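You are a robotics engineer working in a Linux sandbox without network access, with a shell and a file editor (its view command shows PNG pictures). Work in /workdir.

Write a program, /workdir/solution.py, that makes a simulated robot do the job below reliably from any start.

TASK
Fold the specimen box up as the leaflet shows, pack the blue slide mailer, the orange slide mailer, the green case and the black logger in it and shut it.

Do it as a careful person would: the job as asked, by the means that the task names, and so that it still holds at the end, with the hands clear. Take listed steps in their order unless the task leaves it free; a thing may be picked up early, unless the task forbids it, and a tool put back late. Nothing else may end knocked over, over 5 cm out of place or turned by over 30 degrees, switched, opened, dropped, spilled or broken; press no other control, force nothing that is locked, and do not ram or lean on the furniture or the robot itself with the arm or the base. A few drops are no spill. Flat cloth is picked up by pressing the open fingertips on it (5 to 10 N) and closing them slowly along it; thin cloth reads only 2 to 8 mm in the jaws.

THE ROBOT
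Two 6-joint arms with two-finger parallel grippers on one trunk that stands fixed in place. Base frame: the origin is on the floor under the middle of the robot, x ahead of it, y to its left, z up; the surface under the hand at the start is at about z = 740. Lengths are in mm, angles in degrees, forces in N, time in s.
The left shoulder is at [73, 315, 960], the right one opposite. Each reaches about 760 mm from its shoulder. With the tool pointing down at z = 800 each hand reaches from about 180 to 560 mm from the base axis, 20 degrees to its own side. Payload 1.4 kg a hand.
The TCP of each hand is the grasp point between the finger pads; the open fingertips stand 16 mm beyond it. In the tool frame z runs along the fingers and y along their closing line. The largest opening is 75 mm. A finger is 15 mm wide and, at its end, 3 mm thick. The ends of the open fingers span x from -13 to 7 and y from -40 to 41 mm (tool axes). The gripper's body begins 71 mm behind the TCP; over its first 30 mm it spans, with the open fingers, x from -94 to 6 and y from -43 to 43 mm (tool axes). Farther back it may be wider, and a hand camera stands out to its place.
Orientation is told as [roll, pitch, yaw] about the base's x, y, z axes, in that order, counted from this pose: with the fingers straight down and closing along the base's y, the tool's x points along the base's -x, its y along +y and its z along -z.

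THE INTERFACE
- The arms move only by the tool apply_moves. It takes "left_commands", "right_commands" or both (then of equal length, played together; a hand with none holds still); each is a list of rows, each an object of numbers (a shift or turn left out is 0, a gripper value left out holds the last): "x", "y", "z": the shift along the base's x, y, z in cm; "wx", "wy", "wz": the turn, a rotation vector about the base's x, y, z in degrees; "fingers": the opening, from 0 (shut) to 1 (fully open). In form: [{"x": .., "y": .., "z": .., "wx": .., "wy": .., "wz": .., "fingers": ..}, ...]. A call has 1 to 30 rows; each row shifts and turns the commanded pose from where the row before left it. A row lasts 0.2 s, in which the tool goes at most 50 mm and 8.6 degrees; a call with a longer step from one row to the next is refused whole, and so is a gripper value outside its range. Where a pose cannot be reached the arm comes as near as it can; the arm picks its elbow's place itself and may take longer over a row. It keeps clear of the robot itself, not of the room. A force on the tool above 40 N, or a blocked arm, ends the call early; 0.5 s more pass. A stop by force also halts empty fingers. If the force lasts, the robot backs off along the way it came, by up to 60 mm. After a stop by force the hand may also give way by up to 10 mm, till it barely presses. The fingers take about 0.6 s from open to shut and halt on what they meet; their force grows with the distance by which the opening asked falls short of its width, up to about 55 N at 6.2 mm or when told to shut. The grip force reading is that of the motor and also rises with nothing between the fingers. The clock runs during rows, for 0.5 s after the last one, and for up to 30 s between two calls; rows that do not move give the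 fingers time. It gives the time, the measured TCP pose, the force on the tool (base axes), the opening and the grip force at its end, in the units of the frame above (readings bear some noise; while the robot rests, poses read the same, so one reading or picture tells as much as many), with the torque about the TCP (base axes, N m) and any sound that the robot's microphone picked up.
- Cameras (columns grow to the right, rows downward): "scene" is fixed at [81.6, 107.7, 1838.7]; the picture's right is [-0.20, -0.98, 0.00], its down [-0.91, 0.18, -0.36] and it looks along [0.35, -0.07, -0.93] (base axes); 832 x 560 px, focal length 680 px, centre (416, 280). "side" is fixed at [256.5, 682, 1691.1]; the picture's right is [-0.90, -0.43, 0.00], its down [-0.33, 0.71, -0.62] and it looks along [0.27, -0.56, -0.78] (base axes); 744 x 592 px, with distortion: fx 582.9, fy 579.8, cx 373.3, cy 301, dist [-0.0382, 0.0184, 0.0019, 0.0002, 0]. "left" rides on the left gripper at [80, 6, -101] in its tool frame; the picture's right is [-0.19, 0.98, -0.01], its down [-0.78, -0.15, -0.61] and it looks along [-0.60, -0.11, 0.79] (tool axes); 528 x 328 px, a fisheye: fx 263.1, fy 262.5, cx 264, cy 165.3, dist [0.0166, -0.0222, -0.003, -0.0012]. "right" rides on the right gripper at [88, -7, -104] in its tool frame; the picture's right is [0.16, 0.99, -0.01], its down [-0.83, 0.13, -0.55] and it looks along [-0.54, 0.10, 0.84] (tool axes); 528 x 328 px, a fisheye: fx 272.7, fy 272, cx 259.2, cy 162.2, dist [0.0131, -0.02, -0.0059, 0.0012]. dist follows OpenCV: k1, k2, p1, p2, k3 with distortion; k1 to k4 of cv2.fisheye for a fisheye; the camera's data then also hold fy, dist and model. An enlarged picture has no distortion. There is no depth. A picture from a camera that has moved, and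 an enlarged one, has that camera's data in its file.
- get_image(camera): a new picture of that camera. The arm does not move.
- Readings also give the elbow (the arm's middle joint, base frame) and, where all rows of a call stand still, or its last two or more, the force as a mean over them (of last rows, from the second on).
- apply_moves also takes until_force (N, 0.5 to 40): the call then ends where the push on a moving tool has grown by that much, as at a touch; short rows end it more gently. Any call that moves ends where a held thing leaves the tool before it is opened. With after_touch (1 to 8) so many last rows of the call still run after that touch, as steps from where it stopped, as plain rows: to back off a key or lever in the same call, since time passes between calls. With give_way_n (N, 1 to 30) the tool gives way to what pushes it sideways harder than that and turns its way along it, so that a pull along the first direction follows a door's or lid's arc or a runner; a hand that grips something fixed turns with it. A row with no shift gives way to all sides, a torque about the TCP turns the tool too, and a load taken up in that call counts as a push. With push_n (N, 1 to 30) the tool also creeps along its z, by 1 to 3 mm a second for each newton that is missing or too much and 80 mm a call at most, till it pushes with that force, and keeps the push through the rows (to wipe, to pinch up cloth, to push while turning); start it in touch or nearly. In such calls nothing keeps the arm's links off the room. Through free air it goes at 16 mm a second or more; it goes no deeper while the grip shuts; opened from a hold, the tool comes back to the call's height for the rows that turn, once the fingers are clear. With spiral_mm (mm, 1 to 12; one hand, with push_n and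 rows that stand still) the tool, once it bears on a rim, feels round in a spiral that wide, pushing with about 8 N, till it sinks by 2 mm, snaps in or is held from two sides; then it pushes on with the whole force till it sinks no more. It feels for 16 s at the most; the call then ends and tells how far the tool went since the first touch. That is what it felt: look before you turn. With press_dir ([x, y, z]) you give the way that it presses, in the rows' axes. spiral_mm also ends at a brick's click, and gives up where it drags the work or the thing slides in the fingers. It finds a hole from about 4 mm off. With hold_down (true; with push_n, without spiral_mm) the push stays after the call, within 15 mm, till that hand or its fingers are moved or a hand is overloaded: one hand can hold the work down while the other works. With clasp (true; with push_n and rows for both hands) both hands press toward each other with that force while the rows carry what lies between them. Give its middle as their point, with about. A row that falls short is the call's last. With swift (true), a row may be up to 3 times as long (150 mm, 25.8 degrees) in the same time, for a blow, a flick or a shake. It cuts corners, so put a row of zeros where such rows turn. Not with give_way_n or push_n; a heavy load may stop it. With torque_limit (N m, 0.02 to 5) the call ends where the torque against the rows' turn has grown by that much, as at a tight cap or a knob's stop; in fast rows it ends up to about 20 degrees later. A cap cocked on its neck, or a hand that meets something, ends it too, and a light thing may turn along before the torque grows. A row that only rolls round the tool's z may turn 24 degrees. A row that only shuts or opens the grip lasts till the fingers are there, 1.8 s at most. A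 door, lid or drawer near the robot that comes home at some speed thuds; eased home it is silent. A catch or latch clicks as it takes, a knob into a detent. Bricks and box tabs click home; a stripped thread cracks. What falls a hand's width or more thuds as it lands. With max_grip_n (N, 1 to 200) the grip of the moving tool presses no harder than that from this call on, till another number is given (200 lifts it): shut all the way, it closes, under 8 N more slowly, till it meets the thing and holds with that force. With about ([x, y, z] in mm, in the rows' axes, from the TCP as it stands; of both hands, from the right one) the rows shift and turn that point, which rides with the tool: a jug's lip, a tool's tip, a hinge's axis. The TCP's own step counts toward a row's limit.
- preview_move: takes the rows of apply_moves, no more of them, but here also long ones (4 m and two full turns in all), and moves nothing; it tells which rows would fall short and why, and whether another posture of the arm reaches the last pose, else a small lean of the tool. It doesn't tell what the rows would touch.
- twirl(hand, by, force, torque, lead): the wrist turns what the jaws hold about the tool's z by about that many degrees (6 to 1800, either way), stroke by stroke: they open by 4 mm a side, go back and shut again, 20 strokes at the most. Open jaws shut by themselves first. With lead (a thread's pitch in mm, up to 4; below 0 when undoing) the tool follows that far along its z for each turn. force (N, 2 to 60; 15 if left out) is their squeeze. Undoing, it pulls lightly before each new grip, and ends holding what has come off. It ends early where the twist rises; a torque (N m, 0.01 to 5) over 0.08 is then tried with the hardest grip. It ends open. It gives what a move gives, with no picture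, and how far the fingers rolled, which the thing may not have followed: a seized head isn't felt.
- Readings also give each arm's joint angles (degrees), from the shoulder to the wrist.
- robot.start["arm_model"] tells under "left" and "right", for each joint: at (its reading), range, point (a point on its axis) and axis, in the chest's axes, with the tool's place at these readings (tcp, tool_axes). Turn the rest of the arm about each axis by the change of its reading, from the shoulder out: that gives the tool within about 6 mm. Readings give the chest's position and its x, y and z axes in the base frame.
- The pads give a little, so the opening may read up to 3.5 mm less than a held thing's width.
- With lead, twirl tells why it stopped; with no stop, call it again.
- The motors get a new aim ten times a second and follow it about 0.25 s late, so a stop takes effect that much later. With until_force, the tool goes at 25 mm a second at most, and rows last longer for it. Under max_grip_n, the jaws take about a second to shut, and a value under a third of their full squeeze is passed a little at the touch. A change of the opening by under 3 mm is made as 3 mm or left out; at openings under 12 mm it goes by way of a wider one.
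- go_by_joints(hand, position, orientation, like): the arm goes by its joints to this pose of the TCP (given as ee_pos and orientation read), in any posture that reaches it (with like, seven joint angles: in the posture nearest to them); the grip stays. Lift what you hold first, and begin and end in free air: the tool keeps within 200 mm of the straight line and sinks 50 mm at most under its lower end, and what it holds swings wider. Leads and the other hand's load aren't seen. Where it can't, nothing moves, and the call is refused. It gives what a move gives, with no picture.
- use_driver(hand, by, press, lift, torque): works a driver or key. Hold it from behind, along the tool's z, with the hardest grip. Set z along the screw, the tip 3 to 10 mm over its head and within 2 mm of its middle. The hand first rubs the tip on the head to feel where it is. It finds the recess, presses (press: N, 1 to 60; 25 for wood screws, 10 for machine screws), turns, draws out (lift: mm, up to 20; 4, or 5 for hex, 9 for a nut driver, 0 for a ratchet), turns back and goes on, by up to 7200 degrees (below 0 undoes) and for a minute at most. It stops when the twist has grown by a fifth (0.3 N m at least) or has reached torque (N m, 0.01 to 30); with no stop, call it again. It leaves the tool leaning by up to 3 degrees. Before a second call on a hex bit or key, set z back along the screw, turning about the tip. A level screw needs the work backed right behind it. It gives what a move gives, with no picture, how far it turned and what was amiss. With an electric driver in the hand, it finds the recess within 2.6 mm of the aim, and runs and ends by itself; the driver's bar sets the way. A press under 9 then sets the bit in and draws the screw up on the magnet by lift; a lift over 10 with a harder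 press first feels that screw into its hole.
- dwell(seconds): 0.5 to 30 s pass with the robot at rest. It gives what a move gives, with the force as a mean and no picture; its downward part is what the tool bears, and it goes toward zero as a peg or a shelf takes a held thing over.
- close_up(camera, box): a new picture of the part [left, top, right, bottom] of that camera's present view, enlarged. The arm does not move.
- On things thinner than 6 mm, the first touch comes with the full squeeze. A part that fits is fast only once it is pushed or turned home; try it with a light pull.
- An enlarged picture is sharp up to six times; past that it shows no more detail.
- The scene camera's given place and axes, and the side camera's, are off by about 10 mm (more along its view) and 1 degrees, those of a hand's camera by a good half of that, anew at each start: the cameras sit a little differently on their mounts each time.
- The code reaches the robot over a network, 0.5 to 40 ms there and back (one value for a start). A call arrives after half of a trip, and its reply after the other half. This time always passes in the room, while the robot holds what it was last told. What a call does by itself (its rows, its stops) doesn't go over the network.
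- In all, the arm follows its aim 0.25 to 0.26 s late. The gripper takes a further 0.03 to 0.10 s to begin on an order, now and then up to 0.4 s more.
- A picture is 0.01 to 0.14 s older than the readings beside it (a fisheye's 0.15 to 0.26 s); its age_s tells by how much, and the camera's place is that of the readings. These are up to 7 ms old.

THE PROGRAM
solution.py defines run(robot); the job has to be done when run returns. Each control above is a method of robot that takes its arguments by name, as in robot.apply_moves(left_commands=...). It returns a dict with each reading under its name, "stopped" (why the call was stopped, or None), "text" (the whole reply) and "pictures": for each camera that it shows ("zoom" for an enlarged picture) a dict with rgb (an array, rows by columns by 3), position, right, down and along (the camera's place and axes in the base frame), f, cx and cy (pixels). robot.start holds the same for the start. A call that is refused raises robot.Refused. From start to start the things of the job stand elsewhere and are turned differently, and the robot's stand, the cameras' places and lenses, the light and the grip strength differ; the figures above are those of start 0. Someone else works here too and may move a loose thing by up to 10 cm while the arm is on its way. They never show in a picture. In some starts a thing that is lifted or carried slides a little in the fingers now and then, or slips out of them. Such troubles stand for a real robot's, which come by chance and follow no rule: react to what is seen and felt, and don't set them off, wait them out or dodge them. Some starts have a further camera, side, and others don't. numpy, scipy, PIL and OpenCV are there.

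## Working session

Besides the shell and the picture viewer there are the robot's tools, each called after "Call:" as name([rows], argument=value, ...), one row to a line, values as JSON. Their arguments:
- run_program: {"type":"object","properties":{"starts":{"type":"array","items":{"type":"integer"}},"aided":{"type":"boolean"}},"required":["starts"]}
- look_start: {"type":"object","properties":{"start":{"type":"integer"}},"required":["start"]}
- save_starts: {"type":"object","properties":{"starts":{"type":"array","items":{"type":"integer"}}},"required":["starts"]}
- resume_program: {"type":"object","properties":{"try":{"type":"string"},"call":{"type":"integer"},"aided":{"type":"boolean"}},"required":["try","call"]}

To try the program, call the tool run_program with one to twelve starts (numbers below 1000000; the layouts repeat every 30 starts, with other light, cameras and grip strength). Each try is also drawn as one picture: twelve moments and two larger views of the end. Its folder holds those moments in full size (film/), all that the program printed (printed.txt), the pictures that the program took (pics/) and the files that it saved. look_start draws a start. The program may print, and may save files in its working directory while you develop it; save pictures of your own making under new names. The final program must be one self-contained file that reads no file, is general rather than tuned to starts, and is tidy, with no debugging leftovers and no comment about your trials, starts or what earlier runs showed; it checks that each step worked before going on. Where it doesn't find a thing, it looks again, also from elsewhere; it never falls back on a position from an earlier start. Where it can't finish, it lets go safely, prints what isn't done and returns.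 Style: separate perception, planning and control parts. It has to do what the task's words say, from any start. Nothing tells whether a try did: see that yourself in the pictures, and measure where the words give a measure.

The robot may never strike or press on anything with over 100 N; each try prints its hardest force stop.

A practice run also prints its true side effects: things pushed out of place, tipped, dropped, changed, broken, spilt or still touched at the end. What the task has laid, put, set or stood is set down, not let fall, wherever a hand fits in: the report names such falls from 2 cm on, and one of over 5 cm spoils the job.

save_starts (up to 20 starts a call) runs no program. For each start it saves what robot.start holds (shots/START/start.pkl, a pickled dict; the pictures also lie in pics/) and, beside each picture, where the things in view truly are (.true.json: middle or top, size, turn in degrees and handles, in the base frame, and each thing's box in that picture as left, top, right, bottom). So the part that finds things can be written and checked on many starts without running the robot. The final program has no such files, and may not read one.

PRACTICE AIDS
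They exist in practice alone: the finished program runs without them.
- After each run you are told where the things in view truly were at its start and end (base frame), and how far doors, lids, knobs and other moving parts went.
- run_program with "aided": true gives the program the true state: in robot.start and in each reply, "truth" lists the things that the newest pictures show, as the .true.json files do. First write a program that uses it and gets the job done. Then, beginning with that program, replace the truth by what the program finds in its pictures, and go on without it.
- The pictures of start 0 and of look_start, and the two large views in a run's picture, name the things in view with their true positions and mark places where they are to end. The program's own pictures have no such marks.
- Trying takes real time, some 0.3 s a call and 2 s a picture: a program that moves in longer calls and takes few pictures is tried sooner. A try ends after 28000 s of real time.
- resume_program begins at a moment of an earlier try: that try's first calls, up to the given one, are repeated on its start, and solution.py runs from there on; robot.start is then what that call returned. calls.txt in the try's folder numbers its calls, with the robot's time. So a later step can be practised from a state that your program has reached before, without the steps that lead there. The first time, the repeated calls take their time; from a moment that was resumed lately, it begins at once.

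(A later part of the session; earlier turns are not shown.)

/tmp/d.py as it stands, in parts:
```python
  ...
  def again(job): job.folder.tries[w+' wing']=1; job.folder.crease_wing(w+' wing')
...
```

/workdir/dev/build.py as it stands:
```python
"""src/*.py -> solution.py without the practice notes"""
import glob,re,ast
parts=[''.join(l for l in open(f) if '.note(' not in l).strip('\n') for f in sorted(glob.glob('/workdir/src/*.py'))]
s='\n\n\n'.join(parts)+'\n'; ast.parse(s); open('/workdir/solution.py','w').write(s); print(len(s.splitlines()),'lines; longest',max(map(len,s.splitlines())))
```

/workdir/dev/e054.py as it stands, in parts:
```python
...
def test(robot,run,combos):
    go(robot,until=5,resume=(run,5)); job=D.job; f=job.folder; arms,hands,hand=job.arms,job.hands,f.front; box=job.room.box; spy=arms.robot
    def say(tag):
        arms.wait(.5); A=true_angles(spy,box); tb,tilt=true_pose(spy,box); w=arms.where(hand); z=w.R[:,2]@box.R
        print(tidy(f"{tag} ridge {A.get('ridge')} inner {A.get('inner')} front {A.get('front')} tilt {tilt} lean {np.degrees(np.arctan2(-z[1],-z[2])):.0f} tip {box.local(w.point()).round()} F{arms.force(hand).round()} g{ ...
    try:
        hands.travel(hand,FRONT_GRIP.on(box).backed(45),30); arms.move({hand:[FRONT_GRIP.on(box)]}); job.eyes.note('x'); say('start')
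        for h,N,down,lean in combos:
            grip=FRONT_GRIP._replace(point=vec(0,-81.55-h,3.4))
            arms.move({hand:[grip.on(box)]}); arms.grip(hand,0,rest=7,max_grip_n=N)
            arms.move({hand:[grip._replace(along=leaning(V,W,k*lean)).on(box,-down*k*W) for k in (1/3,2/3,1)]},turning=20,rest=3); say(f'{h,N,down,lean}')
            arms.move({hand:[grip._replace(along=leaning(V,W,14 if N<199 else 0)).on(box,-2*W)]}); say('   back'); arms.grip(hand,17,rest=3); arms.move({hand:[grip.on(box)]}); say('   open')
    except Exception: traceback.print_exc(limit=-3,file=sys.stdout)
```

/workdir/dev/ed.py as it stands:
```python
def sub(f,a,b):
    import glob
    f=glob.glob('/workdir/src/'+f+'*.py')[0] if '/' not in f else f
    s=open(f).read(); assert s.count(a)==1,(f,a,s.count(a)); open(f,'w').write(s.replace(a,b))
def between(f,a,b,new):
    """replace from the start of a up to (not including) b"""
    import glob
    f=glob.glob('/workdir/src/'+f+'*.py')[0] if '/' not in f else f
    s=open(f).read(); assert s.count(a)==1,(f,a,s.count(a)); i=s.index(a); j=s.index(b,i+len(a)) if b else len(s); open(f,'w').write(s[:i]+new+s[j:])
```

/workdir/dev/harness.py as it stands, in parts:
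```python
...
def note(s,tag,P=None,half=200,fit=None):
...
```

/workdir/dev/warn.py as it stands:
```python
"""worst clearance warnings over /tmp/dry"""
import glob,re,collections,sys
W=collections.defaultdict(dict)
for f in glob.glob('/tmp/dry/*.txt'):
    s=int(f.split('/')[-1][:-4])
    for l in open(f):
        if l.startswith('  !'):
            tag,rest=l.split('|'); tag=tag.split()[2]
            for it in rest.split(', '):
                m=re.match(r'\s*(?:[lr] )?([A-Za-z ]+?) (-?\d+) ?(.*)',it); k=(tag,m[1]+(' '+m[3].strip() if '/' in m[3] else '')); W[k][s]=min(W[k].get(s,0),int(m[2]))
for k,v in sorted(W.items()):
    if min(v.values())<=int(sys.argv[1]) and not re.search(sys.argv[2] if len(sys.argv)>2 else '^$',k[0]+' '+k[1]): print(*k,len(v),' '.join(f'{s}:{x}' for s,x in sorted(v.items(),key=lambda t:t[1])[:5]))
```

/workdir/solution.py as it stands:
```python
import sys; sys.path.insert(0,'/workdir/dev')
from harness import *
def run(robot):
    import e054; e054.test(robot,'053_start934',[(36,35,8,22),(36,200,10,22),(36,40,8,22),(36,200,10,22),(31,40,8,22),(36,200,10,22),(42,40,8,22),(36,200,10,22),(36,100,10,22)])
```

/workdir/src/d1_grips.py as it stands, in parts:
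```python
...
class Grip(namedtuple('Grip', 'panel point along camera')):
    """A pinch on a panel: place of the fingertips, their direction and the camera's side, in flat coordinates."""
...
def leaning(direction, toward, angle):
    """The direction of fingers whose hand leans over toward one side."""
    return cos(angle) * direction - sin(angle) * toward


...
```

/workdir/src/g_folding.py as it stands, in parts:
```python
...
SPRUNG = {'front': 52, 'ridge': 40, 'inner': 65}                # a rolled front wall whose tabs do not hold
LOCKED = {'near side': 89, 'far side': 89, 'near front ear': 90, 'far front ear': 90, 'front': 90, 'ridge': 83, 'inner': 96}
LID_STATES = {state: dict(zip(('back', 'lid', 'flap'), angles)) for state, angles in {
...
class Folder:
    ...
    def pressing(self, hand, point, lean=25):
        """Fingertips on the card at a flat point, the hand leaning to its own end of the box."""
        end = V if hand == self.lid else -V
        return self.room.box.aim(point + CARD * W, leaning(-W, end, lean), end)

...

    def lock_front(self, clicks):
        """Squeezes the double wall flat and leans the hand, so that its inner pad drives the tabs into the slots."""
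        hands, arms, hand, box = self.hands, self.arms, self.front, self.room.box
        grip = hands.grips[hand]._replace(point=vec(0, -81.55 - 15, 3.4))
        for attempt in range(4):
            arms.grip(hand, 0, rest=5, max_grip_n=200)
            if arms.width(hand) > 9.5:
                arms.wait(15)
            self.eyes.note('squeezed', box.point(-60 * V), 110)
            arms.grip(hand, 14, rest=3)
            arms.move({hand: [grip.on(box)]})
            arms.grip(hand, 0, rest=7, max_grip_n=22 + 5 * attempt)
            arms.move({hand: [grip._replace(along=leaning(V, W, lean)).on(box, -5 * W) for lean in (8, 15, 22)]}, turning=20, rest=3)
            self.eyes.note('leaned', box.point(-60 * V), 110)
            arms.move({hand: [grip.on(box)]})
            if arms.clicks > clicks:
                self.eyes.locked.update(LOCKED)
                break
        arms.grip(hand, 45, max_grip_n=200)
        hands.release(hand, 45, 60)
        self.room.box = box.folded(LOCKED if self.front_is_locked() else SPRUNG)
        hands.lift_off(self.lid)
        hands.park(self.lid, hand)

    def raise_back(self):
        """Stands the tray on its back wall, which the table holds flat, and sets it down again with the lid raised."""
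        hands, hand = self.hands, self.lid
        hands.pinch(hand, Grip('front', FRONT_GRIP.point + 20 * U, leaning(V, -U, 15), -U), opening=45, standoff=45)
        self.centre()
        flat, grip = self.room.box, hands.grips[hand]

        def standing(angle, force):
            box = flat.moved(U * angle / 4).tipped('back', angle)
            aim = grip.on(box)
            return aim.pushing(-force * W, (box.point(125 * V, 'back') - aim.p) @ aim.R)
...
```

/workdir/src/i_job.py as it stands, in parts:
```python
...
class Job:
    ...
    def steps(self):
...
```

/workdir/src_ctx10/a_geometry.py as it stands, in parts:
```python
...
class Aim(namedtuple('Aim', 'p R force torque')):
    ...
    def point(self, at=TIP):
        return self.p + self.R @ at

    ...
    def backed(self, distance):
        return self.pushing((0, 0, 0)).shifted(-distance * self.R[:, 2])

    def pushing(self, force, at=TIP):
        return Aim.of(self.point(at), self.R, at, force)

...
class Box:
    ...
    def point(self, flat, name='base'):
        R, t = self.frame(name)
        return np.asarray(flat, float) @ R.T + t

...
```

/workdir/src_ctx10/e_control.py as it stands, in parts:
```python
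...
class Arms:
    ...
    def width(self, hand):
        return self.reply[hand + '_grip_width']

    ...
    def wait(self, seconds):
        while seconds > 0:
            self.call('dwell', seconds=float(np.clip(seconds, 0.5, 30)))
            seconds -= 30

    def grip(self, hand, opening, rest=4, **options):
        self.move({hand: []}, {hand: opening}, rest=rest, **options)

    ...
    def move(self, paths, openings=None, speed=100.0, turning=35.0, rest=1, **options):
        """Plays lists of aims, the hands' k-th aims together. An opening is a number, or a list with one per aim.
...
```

```bash
cd /workdir; cat runs/055*/out.txt | sed 's/ inner [0-9.]* front [0-9.]*//' | cut -c1-120
```

```text
== 5 raise the back wall and the lid: call 354 (0s real)
[357|738s|p1] x: back=0 lid=0 |l e[-3 -3 0] F[-2 2 0] g30
start ridge 79.1 tilt 0 lean 0 tip [-2 -75 23] F[0 0 0] g29.6 0.0
(36, 35, 8, 22) ridge 83.3 tilt 0 lean 19 tip [3 -69 35] F[-1 2 7] g13 34.0
 back ridge 80.2 tilt 0 lean 12 tip [3 -71 37] F[1 0 3] g11 29.3
 open ridge 80.1 tilt 0 lean 0 tip [0 -80 34] F[1 -1 0] g17.1 0.1
(36, 200, 10, 22) ridge 89.6 tilt 0 lean 15 tip [4 -56 31] F[0 1 8] g12.8 50.2
 back ridge 71.8 tilt 0 lean 0 tip [2 -78 33] F[0 -1 0] g8.7 49.3
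 open ridge 72.1 tilt 0 lean 0 tip [0 -80 33] F[0 0 -1] g16.5 0.1
(36, 40, 8, 22) ridge 88.4 tilt 2 lean 16 tip [4 -59 36] F[-2 2 8] g12.5 49.7
 back ridge 81 tilt 2 lean 10 tip [3 -62 37] F[1 -1 5] g10.4 45.3
 open ridge 80.6 tilt 0 lean 0 tip [0 -79 35] F[1 0 -1] g17.4 0.1
(36, 200, 10, 22) ridge 91.7 tilt 0 lean 16 tip [4 -57 33] F[0 2 7] g12.5 50.2
 back ridge 73.7 tilt 1 lean -1 tip [3 -77 35] F[1 -1 4] g8.7 50.2
 open ridge 73.8 tilt 0 lean 0 tip [2 -79 36] F[0 -1 0] g16.5 0.0
(31, 40, 8, 22) ridge 90 tilt 1 lean 16 tip [4 -58 32] F[-1 0 8] g12.8 49.9
 back ridge 82.8 tilt 1 lean 9 tip [3 -61 33] F[1 -1 4] g10.7 45.6
 open ridge 82.3 tilt 0 lean 0 tip [0 -80 30] F[1 0 0] g16.5 0.0
(36, 200, 10, 22) ridge 93.5 tilt 0 lean 16 tip [3 -59 33] F[-1 2 10] g12.5 49.9
 back ridge 75.8 tilt 1 lean -1 tip [3 -76 35] F[0 -1 3] g8.7 49.7
 open ridge 75.9 tilt 0 lean -1 tip [0 -80 33] F[0 0 0] g16.8 0.2
(42, 40, 8, 22) ridge 90.5 tilt 0 lean 18 tip [3 -67 38] F[-1 1 7] g11.6 50.4
 back ridge 79 tilt 0 lean 12 tip [3 -70 40] F[0 -1 3] g10.4 44.3
 open ridge 78.9 tilt 0 lean 0 tip [0 -80 40] F[1 0 -1] g17.4 0.1
(36, 200, 10, 22) ridge 93 tilt 0 lean 16 tip [4 -60 33] F[-2 2 12] g12.8 49.9
 back ridge 76.1 tilt 1 lean -1 tip [3 -77 35] F[1 0 2] g8.7 50.2
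 open ridge 76.1 tilt 0 lean 0 tip [0 -80 35] F[0 0 0] g16.8 0.0
(36, 100, 10, 22) ridge 93.3 tilt 0 lean 17 tip [4 -61 33] F[-1 2 10] g12.8 50.0
 back ridge 85.7 tilt 1 lean 10 tip [4 -64 37] F[1 -1 3] g10.4 50.0
 open ridge 85 tilt 0 lean 0 tip [0 -81 35] F[0 0 -1] g17.4 0.0
```

```bash
cd /workdir; python3 - <<'E'
s=open('dev/e054.py').read()
i=s.index("            arms.move({hand:[grip._replace(along=leaning(V,W,14"); j=s.index("    except")
s=s[:i]+"""            if N==200: arms.move({hand:[grip.on(box)]}); arms.grip(hand,17,rest=3); continue
            arms.grip(hand,17,rest=2); arms.move({hand:[arms.aim(hand).pushing(0*W),grip.on(box)]}); say('   open')
"""+s[j:]
s=s.replace("; say(f'{h,N,down,lean}')","\n            if N<200: say(f'{h,N,down,lean}')")
open('dev/e054.py','w').write(s)
E
dev/stub "import e054; R=(36,200,10,22); e054.test(robot,'053_start934',[(36,35,8,22),R,(36,100,8,22),R,(31,100,8,22),R,(42,100,8,22),R,(36,100,5,22),R,(36,100,6,27)])"
```

```text
(no output)
```

Call:
resume_program(try="053_start934", call=354, aided=true)

```text
start 934: the program ran to its end; ended at 852 s after 86 calls; force stops 0; side effects: none; picture: runs/056_start934/film.png
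truly, at the start (base frame, mm): specimen box middle [467.0, 82.0, 738.0], turned -153.0 degrees; blue slide mailer middle [403.0, 386.0, 745.0], turned 67.0 degrees; specimen box inside top [468.0, 81.0, 739.0], turned -153.0 degrees; orange slide mailer middle [571.0, 452.0, 745.0], turned 108.0 degrees; green case middle [590.0, 322.0, 746.0], turned -26.0 degrees; black logger middle [399.0, -261.0, 744.0], turned -50.0 degrees; specimen box inner wall middle [393.0, 229.0, 738.0], turned to -0.0 degrees (shut 90.0, open 0.0); specimen box wall top middle [406.0, 204.0, 738.0], turned to -0.0 degrees (shut 90.0, open 0.0); specimen box front wall middle [419.0, 178.0, 738.0], turned to -0.0 degrees (shut 90.0, open 0.0); specimen box right front ear middle [314.0, 125.0, 738.0], turned to -0.0 degrees (shut 90.0, open 0.0); specimen box left front ear middle [523.0, 231.0, 738.0], turned to -0.0 degrees (shut 90.0, open 0.0); specimen box right lid wing middle [468.0, -156.0, 738.0], turned to 0.0 degrees (shut 90.0, open 0.0); specimen box right side middle [363.0, 29.0, 738.0], turned to 0.0 degrees (shut 90.0, open 0.0); specimen box left side middle [572.0, 135.0, 738.0], turned to 0.0 degrees (shut 90.0, open 0.0); specimen box lid flap middle [606.0, -192.0, 738.0], turned to 0.0 degrees (shut 90.0, open 0.0); specimen box right back ear middle [411.0, -66.0, 738.0], turned to 0.0 degrees (shut 90.0, open 0.0)
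truly, at the end (base frame, mm): specimen box middle [400.0, -2.0, 738.0], turned 178.0 degrees; blue slide mailer middle [403.0, 386.0, 745.0], turned 67.0 degrees; specimen box inside top [400.0, -4.0, 739.0], turned 178.0 degrees; orange slide mailer middle [571.0, 452.0, 745.0], turned 108.0 degrees; green case middle [590.0, 322.0, 746.0], turned -26.0 degrees; black logger middle [391.0, -421.0, 744.0], turned -20.0 degrees; specimen box wall top middle [402.0, 76.0, 789.0], turned to 90.4 degrees (shut 90.0, open 0.0); specimen box front wall middle [402.0, 79.0, 763.0], turned to 89.4 degrees (shut 90.0, open 0.0); specimen box inner wall middle [402.0, 72.0, 764.0], turned to 88.8 degrees (shut 90.0, open 0.0); specimen box right side middle [308.0, 0.0, 763.0], turned to 89.7 degrees (shut 90.0, open 0.0); specimen box left side middle [492.0, -5.0, 763.0], turned to 89.7 degrees (shut 90.0, open 0.0); specimen box right back ear middle [335.0, -79.0, 763.0], turned to 89.5 degrees (shut 90.0, open 0.0); specimen box left back ear middle [461.0, -82.0, 763.0], turned to 90.1 degrees (shut 90.0, open 0.0); specimen box back wall middle [397.0, -110.0, 738.0], turned to 0.2 degrees (shut 90.0, open 0.0); specimen box lid flap middle [391.0, -309.0, 738.0], turned to 0.3 degrees (shut 90.0, open 0.0); specimen box lid middle [394.0, -212.0, 738.0], turned to -0.3 degrees (shut 90.0, open 0.0)
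truly, parts that move: specimen box inner wall turns from 90 (shut) to 0 (open) degrees: -0 at the start, -0 to 107.9 on the way, 88.8 at the end; specimen box wall top turns from 90 (shut) to 0 (open) degrees: -0 at the start, -0 to 93.9 on the way, 90.4 at the end; specimen box front wall turns from 90 (shut) to 0 (open) degrees: -0 at the start, -0 to 90.5 on the way, 89.4 at the end; specimen box right front ear turns from 90 (shut) to 0 (open) degrees: -0 at the start, -0 to -0 on the way, -0 at the end; specimen box left front ear turns from 90 (shut) to 0 (open) degrees: -0 at the start, -0 to -0 on the way, -0 at the end; specimen box right lid wing turns from 90 (shut) to 0 (open) degrees: 0 at the start, 0 to 0 on the way, 0 at the end; specimen box right side turns from 90 (shut) to 0 (open) degrees: 0 at the start, 0 to 89.7 on the way, 89.7 at the end; specimen box left side turns from 90 (shut) to 0 (open) degrees: 0 at the start, 0 to 89.7 on the way, 89.7 at the end
```

```bash
cd /workdir; cat runs/056*/out.txt | sed 's/ inner [0-9.]* front [0-9.]*//' | cut -c1-120
```

```text
== 5 raise the back wall and the lid: call 354 (0s real)
[357|738s|p1] x: back=0 lid=0 |l e[-3 -3 0] F[-2 2 0] g30
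start ridge 79.1 tilt 0 lean 0 tip [-2 -75 23] F[0 0 0] g29.6 0.0
(36, 35, 8, 22) ridge 83.8 tilt 0 lean 19 tip [3 -68 35] F[0 1 6] g12.8 31.8
   [364] ['stopped in row 6 (left hand): the held thing left the tool; the commanded pose is now the measured one']
 open ridge 83.9 tilt 0 lean 0 tip [0 -80 34] F[1 0 -1] g16.8 0.0
(36, 100, 8, 22) ridge 89.9 tilt 1 lean 17 tip [3 -60 34] F[0 1 7] g12.8 50.2
   [379] ['stopped in row 6 (left hand): the held thing left the tool; the commanded pose is now the measured one']
 open ridge 88 tilt 0 lean 0 tip [-1 -80 35] F[1 -1 0] g16.8 0.0
(31, 100, 8, 22) ridge 92.3 tilt 2 lean 16 tip [3 -58 33] F[-1 2 7] g12.8 49.8
   [394] ['stopped in row 6 (left hand): the held thing left the tool; the commanded pose is now the measured one']
 open ridge 90 tilt 0 lean 0 tip [0 -80 29] F[1 0 0] g16.8 0.0
(42, 100, 8, 22) ridge 82.7 tilt 0 lean 19 tip [3 -66 39] F[0 1 6] g11.6 50.0
 open ridge 82.2 tilt 0 lean 0 tip [-1 -79 41] F[0 -1 0] g16.8 0.1
(36, 100, 5, 22) ridge 92.7 tilt 3 lean 17 tip [3 -65 43] F[-1 2 6] g11.9 50.1
   [421] ['stopped in row 5 (left hand): the held thing left the tool; the commanded pose is now the measured one']
 open ridge 90.2 tilt 0 lean 0 tip [-1 -80 34] F[0 0 0] g16.8 0.0
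(36, 100, 6, 27) ridge 92.6 tilt 3 lean 23 tip [2 -66 41] F[-2 2 7] g13.9 49.8
   [436] ['stopped in row 6 (left hand): the held thing left the tool; the commanded pose is now the measured one']
 open ridge 90.4 tilt 0 lean 0 tip [0 -80 34] F[0 1 0] g16.8 0.0
```

```bash
cd /workdir; cd dev; cat > /tmp/e3.py <<'E'
from ed import *
between('g_',"    def lock_front(self, clicks):","        arms.grip(hand, 45, max_grip_n=200)",'''    def lock_front(self, clicks):
        """Squeezes the double wall flat and leans the hand, so that its inner pad drives the tabs into the slots.

        A deep, light grip starts them. A shallow, hard one sends them home; it opens first, lest it draw them out again.
        """
        def astride(height, lean=0, force=0):
            return Grip('front', vec(0, -81.55 - height, 3.4), leaning(V, W, lean), -U).on(box, -force * W)

        def lean_over(height, squeeze, lean, force):
            arms.move({hand: [astride(height)]})
            arms.grip(hand, 0, rest=7, max_grip_n=squeeze)
            arms.move({hand: [astride(height, k * lean, k * force) for k in steps(0, 1, 0.4)]}, turning=20, rest=3)

        hands, arms, hand, box = self.hands, self.arms, self.front, self.room.box
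        for attempt in range(4):
            arms.move({hand: [astride(12)]})
            arms.grip(hand, 0, rest=5, max_grip_n=200)
            arms.move({self.lid: [arms.aim(self.lid).pushing(-7 * W)]})
            if arms.width(hand) > 9.5:
                arms.wait(15)
            self.eyes.note('squeezed', box.point(-60 * V), 110)
            arms.grip(hand, 14, rest=3)
            lean_over(15, 22 + 4 * attempt, 22, 8)
            self.eyes.note('leaned', box.point(-60 * V), 110)
            arms.move({hand: [astride(15)]})
            arms.grip(hand, 14, rest=3)
            lean_over(32, 200, 24, 6)
            arms.grip(hand, 17, rest=2)
            arms.move({hand: [astride(32, 24), astride(32)]})
            self.eyes.note('seated', box.point(-60 * V), 110)
            if arms.clicks > clicks:
                self.eyes.locked.update(LOCKED)
                break
''')
sub('g_',"        arms.grip(hand, 45, max_grip_n=200)\n","")
sub('g_',"'ridge': 83, 'inner': 96}","'ridge': 88, 'inner': 91}")
E
PYTHONPATH=. python3 /tmp/e3.py; ./dryall 1 5; ./sum | grep -v 's;$' | cut -c1-200|head; python3 warn.py -3 'crease.* flap$' | cut -c1-200 | head; ./o 053 '*' 'home|free|pressed|ERR|check|moved' | cut -c1-150 | sed 's/\[[0-9]*|[0-9]*s|p[0-9]*\] //; s/ F\[[^]]*\] g[0-9]*//g' | paste -sd';' | sed 's/#####/\n/g'; for s in 930 933 934 936 939 941 943 951; do ./o 053 $s | tail -3 | head -2| sed 's/\[[0-9]*|[0-9]*s|p[0-9]*\] //' | paste -sd';'; done
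```

```text
lean_over:299<lock_front:310<fold_front:217 CC j5/j5 1 12:-6
lean_over:299<lock_front:310<fold_front:217 CN j5/body 6 27:-18 19:-11 17:-10 25:-5 21:-1
lean_over:299<lock_front:310<fold_front:217 CN j5/j5 1 12:-5
lean_over:299<lock_front:310<fold_front:217 NC body/j5 3 12:-12 0:-10 2:-8
lean_over:299<lock_front:314<fold_front:217 CC j5/j5 3 12:-15 17:-3 19:-2
lean_over:299<lock_front:314<fold_front:217 CN j5/body 3 27:-14 25:-6 17:-4
lean_over:299<lock_front:314<fold_front:217 CN j5/j5 3 12:-9 26:-3 5:-2
lean_over:299<lock_front:314<fold_front:217 NC body/j5 2 0:-10 2:-4
lean_over:299<lock_front:314<fold_front:217 NC j5/j5b 1 12:-15
lean_over:299<lock_front:314<fold_front:217 arms j5/j5 30 4:-9 0:-9 15:-8 26:-8 2:-8

 053_start930;box [482 -16 739] gauge [9 -3 -2] 0 edge 335 home 395 lid left items [0 -1 0] [1 -2 0] [2 -2 -1] [2 -3 0];see: 847/0.96 v3 moved [15 0] -3;see: 870/0.95 v3 moved [4 0] -2;see: 834/0.79 v3 moved [6 -4] 0 back=0!5 fs=28 ns=88 nfe=-9 nbe=-10;see: 891/0.64 v3 moved [-5 1] 0 back=0!6 fs=49 ns=88 nfe=-9 nbe=-10;see: 1069/0.55 v3 ERR [1 0] -0.6 tilt 4 back=0!4;pressed: back=87 lid=83 |l e[-1 -1 7] |r e[0 -3 -3];free: lid=89 flap=90 |l e[-2 1 -3] |r e[1 -1 0];home: lid=95 flap=85 |l e[1 -2 1] |r e[1 -1 0];
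 053_start933;box [496 267 733] gauge [2 0 -2] 0.4 edge 233 home 395 lid right items [4 0 0] [3 -1 0] [-4 2 0] [1 1 1];see: 807/0.99 v3 moved [12 20] -7;see: 843/0.99 v3 ERR [-2 1] -0.3 tilt 0 moved [11 21] -3;see: 802/1.00 v3 ERR [-2 1] -0.8 tilt 0 moved [6 20] -1;see: 781/0.99 v3 ERR [-2 2] -0.6 tilt 0 moved [2 4] -0;see: 658/0.84 v3 ERR [-3 2] -0.7 tilt 0 moved [7 5] 0 back=0!4 fs=27 ns=88 nfe=-10 nbe=-11;see: 708/0.69 v3 ERR [-2 2] 0 tilt 0 fs=50 ns=88 nfe=-10 nbe=-11;see: 967/0.73 v3 ERR [-3 2] -0.3 tilt 0 back=0!4 fs=88? ffe=-12? fbe=-12? ns=87? nfe=-10 nbe=-10;see: 981/0.62 v3 ERR [-3 3] -0.3 tilt 4 back=0!4;see: 1060/0.77 v3 ERR [-3 2] -0.6 tilt 0 moved [5 2] -1;see: 1031/0.76 v3 ERR [-3 1] -0.1 tilt 0 ffe=90? nfe=90;see: 1019/0.77 v3 ERR [-3 1] -0.1 tilt 0;see: 1027/0.76 v3 ERR [-3 1] -0.2 tilt 0;see: 1006/0.78 v3 ERR [-3 2] -0.3 tilt 0 fbe=90? nbe=89;see: 1075/0.69 v3 ERR [-3 2] -0.8 tilt 0 front=45;see: 1008/0.63 v3 ERR [-3 1] -0.8 tilt 0;see: 1084/0.69 v3 ERR [-3 2] -0.8 tilt 0 moved [3 3] 0 back=36;see: 941/0.64 v3 ERR [-3 2] -0.4 tilt 0;see: 1010/0.63 v3 ERR [-3 2] -0.4 tilt 0 nw=92?;see: 1171/0.62 v3 ERR [-2 2] -0.1 tilt 0;see: 1229/0.61 v3 ERR [-3 1] -0.1 tilt 0 fw=92?;see: 1332/0.58 v3 ERR [-3 2] -0.7 tilt 0 flap=0!-9;see: 1328/0.58 v2 ERR [-2 3] -1.1 tilt 0 flap=0!-9;see: 1309/0.59 v3 ERR [-2 2] -0.9 tilt 0;see: 1513/0.54 v3 ERR [-3 2] -1.1 tilt 0;see: 1223/0.53 v3 ERR [-2 2] -1 tilt 0;see: 1389/0.57 v2 ERR [-2 2] -1 tilt 0 flap=0!-9;see: 1322/0.53 v3 ERR [-2 2] -1.1 tilt 0;see: 1132/0.62 v3 ERR [-3 1] -0.7 tilt 0;see: 1496/0.64 v3 ERR [-3 2] -0.5 tilt 0 back=27 lid=48 flap=43;see: 1495/0.65 v3 ERR [-3 2] -0.5 tilt 0 back=27 lid=48 flap=43;see: 1006/0.59 v3 ERR [-3 1] -0.7 tilt 0 back=85 lid=73 flap=44 nbe=85!90;pressed: back=87 lid=88 |l e[1 3 0] |r e[-2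 0 -2];free: off[3 2] 1 flap=91 |l e[3 2 0] |r e[-2 0 -2];home: off[3 2] 1 lid=94 flap=84 |l e[3 2 0] |r e[0 1 0];see: 1046/0.69 v3 ERR [-2 2] -0.7 tilt 0;see: 924/0.69 v3 ERR [-2 2] -0.7 tilt 0;
 053_start934;box [474 86 737] gauge [7 4 -1] 0.1 edge 332 home 395 lid right items [-1 -1 0] [-2 -1 0] [-1 0 0] [1 0 1];see: 793/0.94 v3 moved [19 5] 7;see: 870/0.97 v3 moved [5 0] 3;see: 755/0.81 v3 moved [2 4] 0 back=0!4 fs=28 ns=89 nfe=-10 nbe=-11;see: 968/0.64 v3 ERR [1 -3] -0.5 tilt 4 back=0!4;see: 906/0.81 v3 moved [4 4] -1;see: 1061/0.74 v3 moved [-1 5] -0;see: 1115/0.71 v3 moved [1 5] 0 back=36;pressed: off[-1 3] -1 lid=84 |l e[0 3 -2] |r e[-2 -1 3];free: lid=87 flap=91 |l e[0 0 0] |r e[-3 -1 -1];home: lid=95 flap=85 |l e[0 -1 -1] |r e[-1 1 -1];
 053_start936;box [542 245 732] gauge [7 0 -1] -0.5 edge 335 home 395 lid right items [-1 -1 0] [-1 0 0] [0 1 0] [2 2 0];see: 766/0.93 v3 moved [16 19] -6;see: 843/0.90 v3 moved [17 19] -3;see: 824/0.93 v3 ERR [2 0] 0.6 tilt 0 moved [8 15] -1;see: 840/0.94 v3 moved [3 3] -0;see: 763/0.78 v3 ERR [2 -1] 0.5 tilt 0 moved [5 4] 0 back=0!4 fs=27 ns=88 nfe=-11 nbe=-7!-11;see: 759/0.67 v3 ERR [2 -1] 0.7 tilt 0 back=0!4 fs=50 ns=88 nfe=-10 nbe=-12;see: 1025/0.70 v3 ERR [2 -1] 0.9 tilt 0 back=0!5 fs=87? ffe=-10? fbe=-10? ns=87? nfe=-11 nbe=-12;see: 1047/0.58 v3 ERR [1 -4] 0.8 tilt 5 back=0!5;check: 467/0.67 [0 4] -0;see: 1015/0.82 v3 ERR [2 0] 0.7 tilt 0 moved [5 5] -1;see: 1024/0.78 v3 ERR [2 -1] 0.4 tilt 0;see: 1139/0.76 v3 ERR [2 -1] 0.8 tilt 0 front=45;see: 1035/0.71 v3 ERR [2 0] 0.9 tilt 0;see: 1101/0.69 v3 moved [3 3] 0 back=37;see: 862/0.64 v3 ERR [3 0] -0.1 tilt 0 inner=96!101;see: 1068/0.62 v3 ERR [2 0] 0.5 tilt 0 inner=96!101 fw=93?;see: 1356/0.60 v3 ERR [2 0] 0.5 tilt 0 inner=96!100;see: 1426/0.64 v3 ERR [2 0] 0.9 tilt 0 back=29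 lid=45 flap=46;see: 1428/0.64 v3 ERR [2 -1] 0.9 tilt 0 back=30 lid=45 flap=46;pressed: off[-2 3] 0 lid=83 |l e[1 2 -3] |r e[-5 -1 6];free: flap=92 |l e[2 2 -1] |r e[-5 -1 3];home: off[-3 2] 0 lid=95 flap=85 |l e[2 3 -1] |r e[-4 0 0];see: 1079/0.59 v3 ERR [2 -1] 0.2 tilt 0 lid=88!95 flap=91!85;see: 1079/0.60 v3 ERR [2 -2] 0.3 tilt 0 lid=88!95 flap=91!85;
 053_start939;box [492 83 733] gauge [3 -3 0] 0.2 edge 353 home 395 lid right items [2 -1 0] [3 -1 0] [-1 0 0] [1 0 -1];see: 765/0.94 v3 moved [12 0] 5;see: 838/0.96 v3 moved [4 1] 2;see: 752/0.79 v3 moved [6 4] 0 fs=26 ns=88 nfe=-10 nbe=-11;see: 767/0.65 v3 ERR [1 -3] 0.2 tilt 0 moved [-4 -5] 0 fs=46 ns=88 nfe=-11 nbe=-12;see: 1011/0.69 v3 ERR [0 0] -0.1 tilt 3;see: 985/0.84 v3 moved [4 2] -1;see: 1019/0.81 v3 moved [-5 -1] -1 fbe=89? nbe=90;see: 978/0.71 v3 moved [5 1] 0 back=36;pressed: lid=84 |l e[0 2 -3] |r e[-1 0 5];free: lid=89 flap=90 |l e[0 1 1] |r e[-2 -2 -5];home: lid=95 flap=85 |l e[0 1 1] |r e[2 1 -1];
 053_start941;box [385 31 741] gauge [-10 3 1] 0 edge 212 home 395 lid right items [1 0 0] [2 1 0] [0 1 0] [-1 2 0];see: 897/0.98 v3 moved [-7 4] -6;see: 890/0.99 v3 moved [-6 1] -5;see: 759/0.78 v3 moved [9 6] 0 back=0!5 fs=28 ns=87 nfe=-8 nbe=-12;see: 788/0.63 v3 ERR [0 -2] 0 tilt 0 back=0!4 fs=46 ns=88 nfe=-8 nbe=-12;see: 1002/0.67 v3 ERR [1 0] -0.3 tilt 4 back=0!4;see: 950/0.79 v3 moved [4 2] -1;pressed: lid=87 |l e[0 2 -2] |r e[-1 0 -2];free: flap=91 |l e[0 1 -1] |r e[-1 -1 -2];home: lid=95 flap=85 |l e[0 1 -1] |r e[-1 0 -1];
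 053_start943;box [449 -105 732] gauge [5 -1 -1] -0.5 edge 290 home 395 lid left items [-4 0 0] [-4 0 0] [-3 1 0] [1 1 1];see: 824/0.99 v3 moved [13 -11] -2;see: 727/0.81 v3 moved [6 -1] 1 fs=27 ns=88 nfe=-8 nbe=-10;see: 974/0.74 v3 moved [4 1] 0 back=0!4 fs=88? ffe=-12? fbe=-12? ns=88? nfe=-13 nbe=-13;see: 985/0.67 v3 ERR [1 1] 0.5 tilt 4 back=0!4;see: 914/0.86 v3 moved [4 -2] 1;see: 1090/0.80 v3 moved [3 3] 0 front=44;see: 1129/0.64 v3 ERR [-1 2] -0.1 tilt 0 fw=91?;see: 982/0.69 v3 moved [-4 3] 1;pressed: lid=86 |l e[-4 1 0] |r e[1 -2 -2];free: off[2 -3] 0 flap=91 |l e[-4 1 0] |r e[1 -1 -1];home: back=88 lid=95 flap=85 |l e[-4 1 0] |r e[1 -1 -1];
 053_start951;box [349 236 739] gauge [-12 -1 2] -0.6 edge 197 home 395 lid right items [0 0 0] [0 0 0] [1 0 -2] [0 0 -1];see: 870/0.99 v3 moved [-17 23] -9;see: 839/0.99 v3 moved [-1 20] -3;see: 839/1.00 v3 moved [2 9] -1;see: 721/0.81 v3 moved [4 5] 0 back=0!5 fs=29 ns=88 nfe=-8 nbe=-11;see: 958/0.65 v3 ERR [2 0] 0.6 tilt 0 back=0!6 fs=88? ffe=-11? fbe=-11? ns=87? nfe=-11 nbe=-13;see: 1003/0.67 v3 ERR [4 -1] -0.2 tilt 5 back=0!5;see: 905/0.85 v3 moved [4 4] -1;see: 986/0.76 v3 moved [3 2] 0 back=36;pressed: lid=87 |l e[3 3 -2] |r e[-4 -1 -2];free: flap=91 |l e[2 1 0] |r e[-5 -1 -2];home: back=88 lid=95 flap=85 |l e[2 1 0] |r e[-3 -2 -1]
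see: 806/0.66 v3;see: 807/0.69 v3
see: 1046/0.69 v3 ERR [-2 2] -0.7 tilt 0;see: 924/0.69 v3 ERR [-2 2] -0.7 tilt 0
see: 1022/0.69 v3;see: 971/0.68 v3
see: 1079/0.59 v3 ERR [2 -1] 0.2 tilt 0 lid=88!95 flap=91!85;see: 1079/0.60 v3 ERR [2 -2] 0.3 tilt 0 lid=88!95 flap=91!85
see: 1026/0.67 v3 lid=87!95 flap=91!85;see: 978/0.67 v3 lid=87!95 flap=91!85
see: 1014/0.65 v3;see: 998/0.66 v3
see: 1193/0.70 v3 lid=89!95 flap=90!85;see: 984/0.68 v3 lid=91!95 flap=90!85
see: 1021/0.68 v3 lid=88!95 flap=91!85;see: 926/0.69 v3 lid=88!95 flap=91!85
```

```bash
cd /workdir/dev; cat > /tmp/e4.py <<'E'
from ed import *
sub('g_',"""            arms.move({self.lid: [arms.aim(self.lid).pushing(-7 * W)]})
""","""            arms.move({self.lid: [arms.aim(self.lid).backed(5), aside.backed(5), aside.pushing(-7 * W)]})
""")
sub('g_',"""        for attempt in range(4):
            arms.move({hand: [astride(12)]})""","""        aside = self.pressing(self.lid, 76 * V, 42)
        for attempt in range(4):
            arms.move({hand: [astride(12)]})""")
E
PYTHONPATH=. python3 /tmp/e4.py; for s in 1 2; do ./dryall $s 5; ./sum | grep -v 's;$' | cut -c1-200|head; python3 warn.py -3 'crease.* flap$' | cut -c1-200 | head; done; NOCLICK=1 python3 dry.py 3 0 6 | cut -c1-200 | head; cd ..; python3 dev/build.py; python3 -m pyflakes solution.py 2>&1 | head
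```

```text
raise_blank:125<fold_sides:78<achieve:98 Cplate 1 13:-6
raise_blank:125<fold_sides:78<achieve:98 Cplate 1 12:-6
# 3/0 709s

2498 lines; longest 148
python3.13: No module named pyflakes
```

```bash
cd /workdir; cp solution.py solution_057.py
```

```text
(no output)
```

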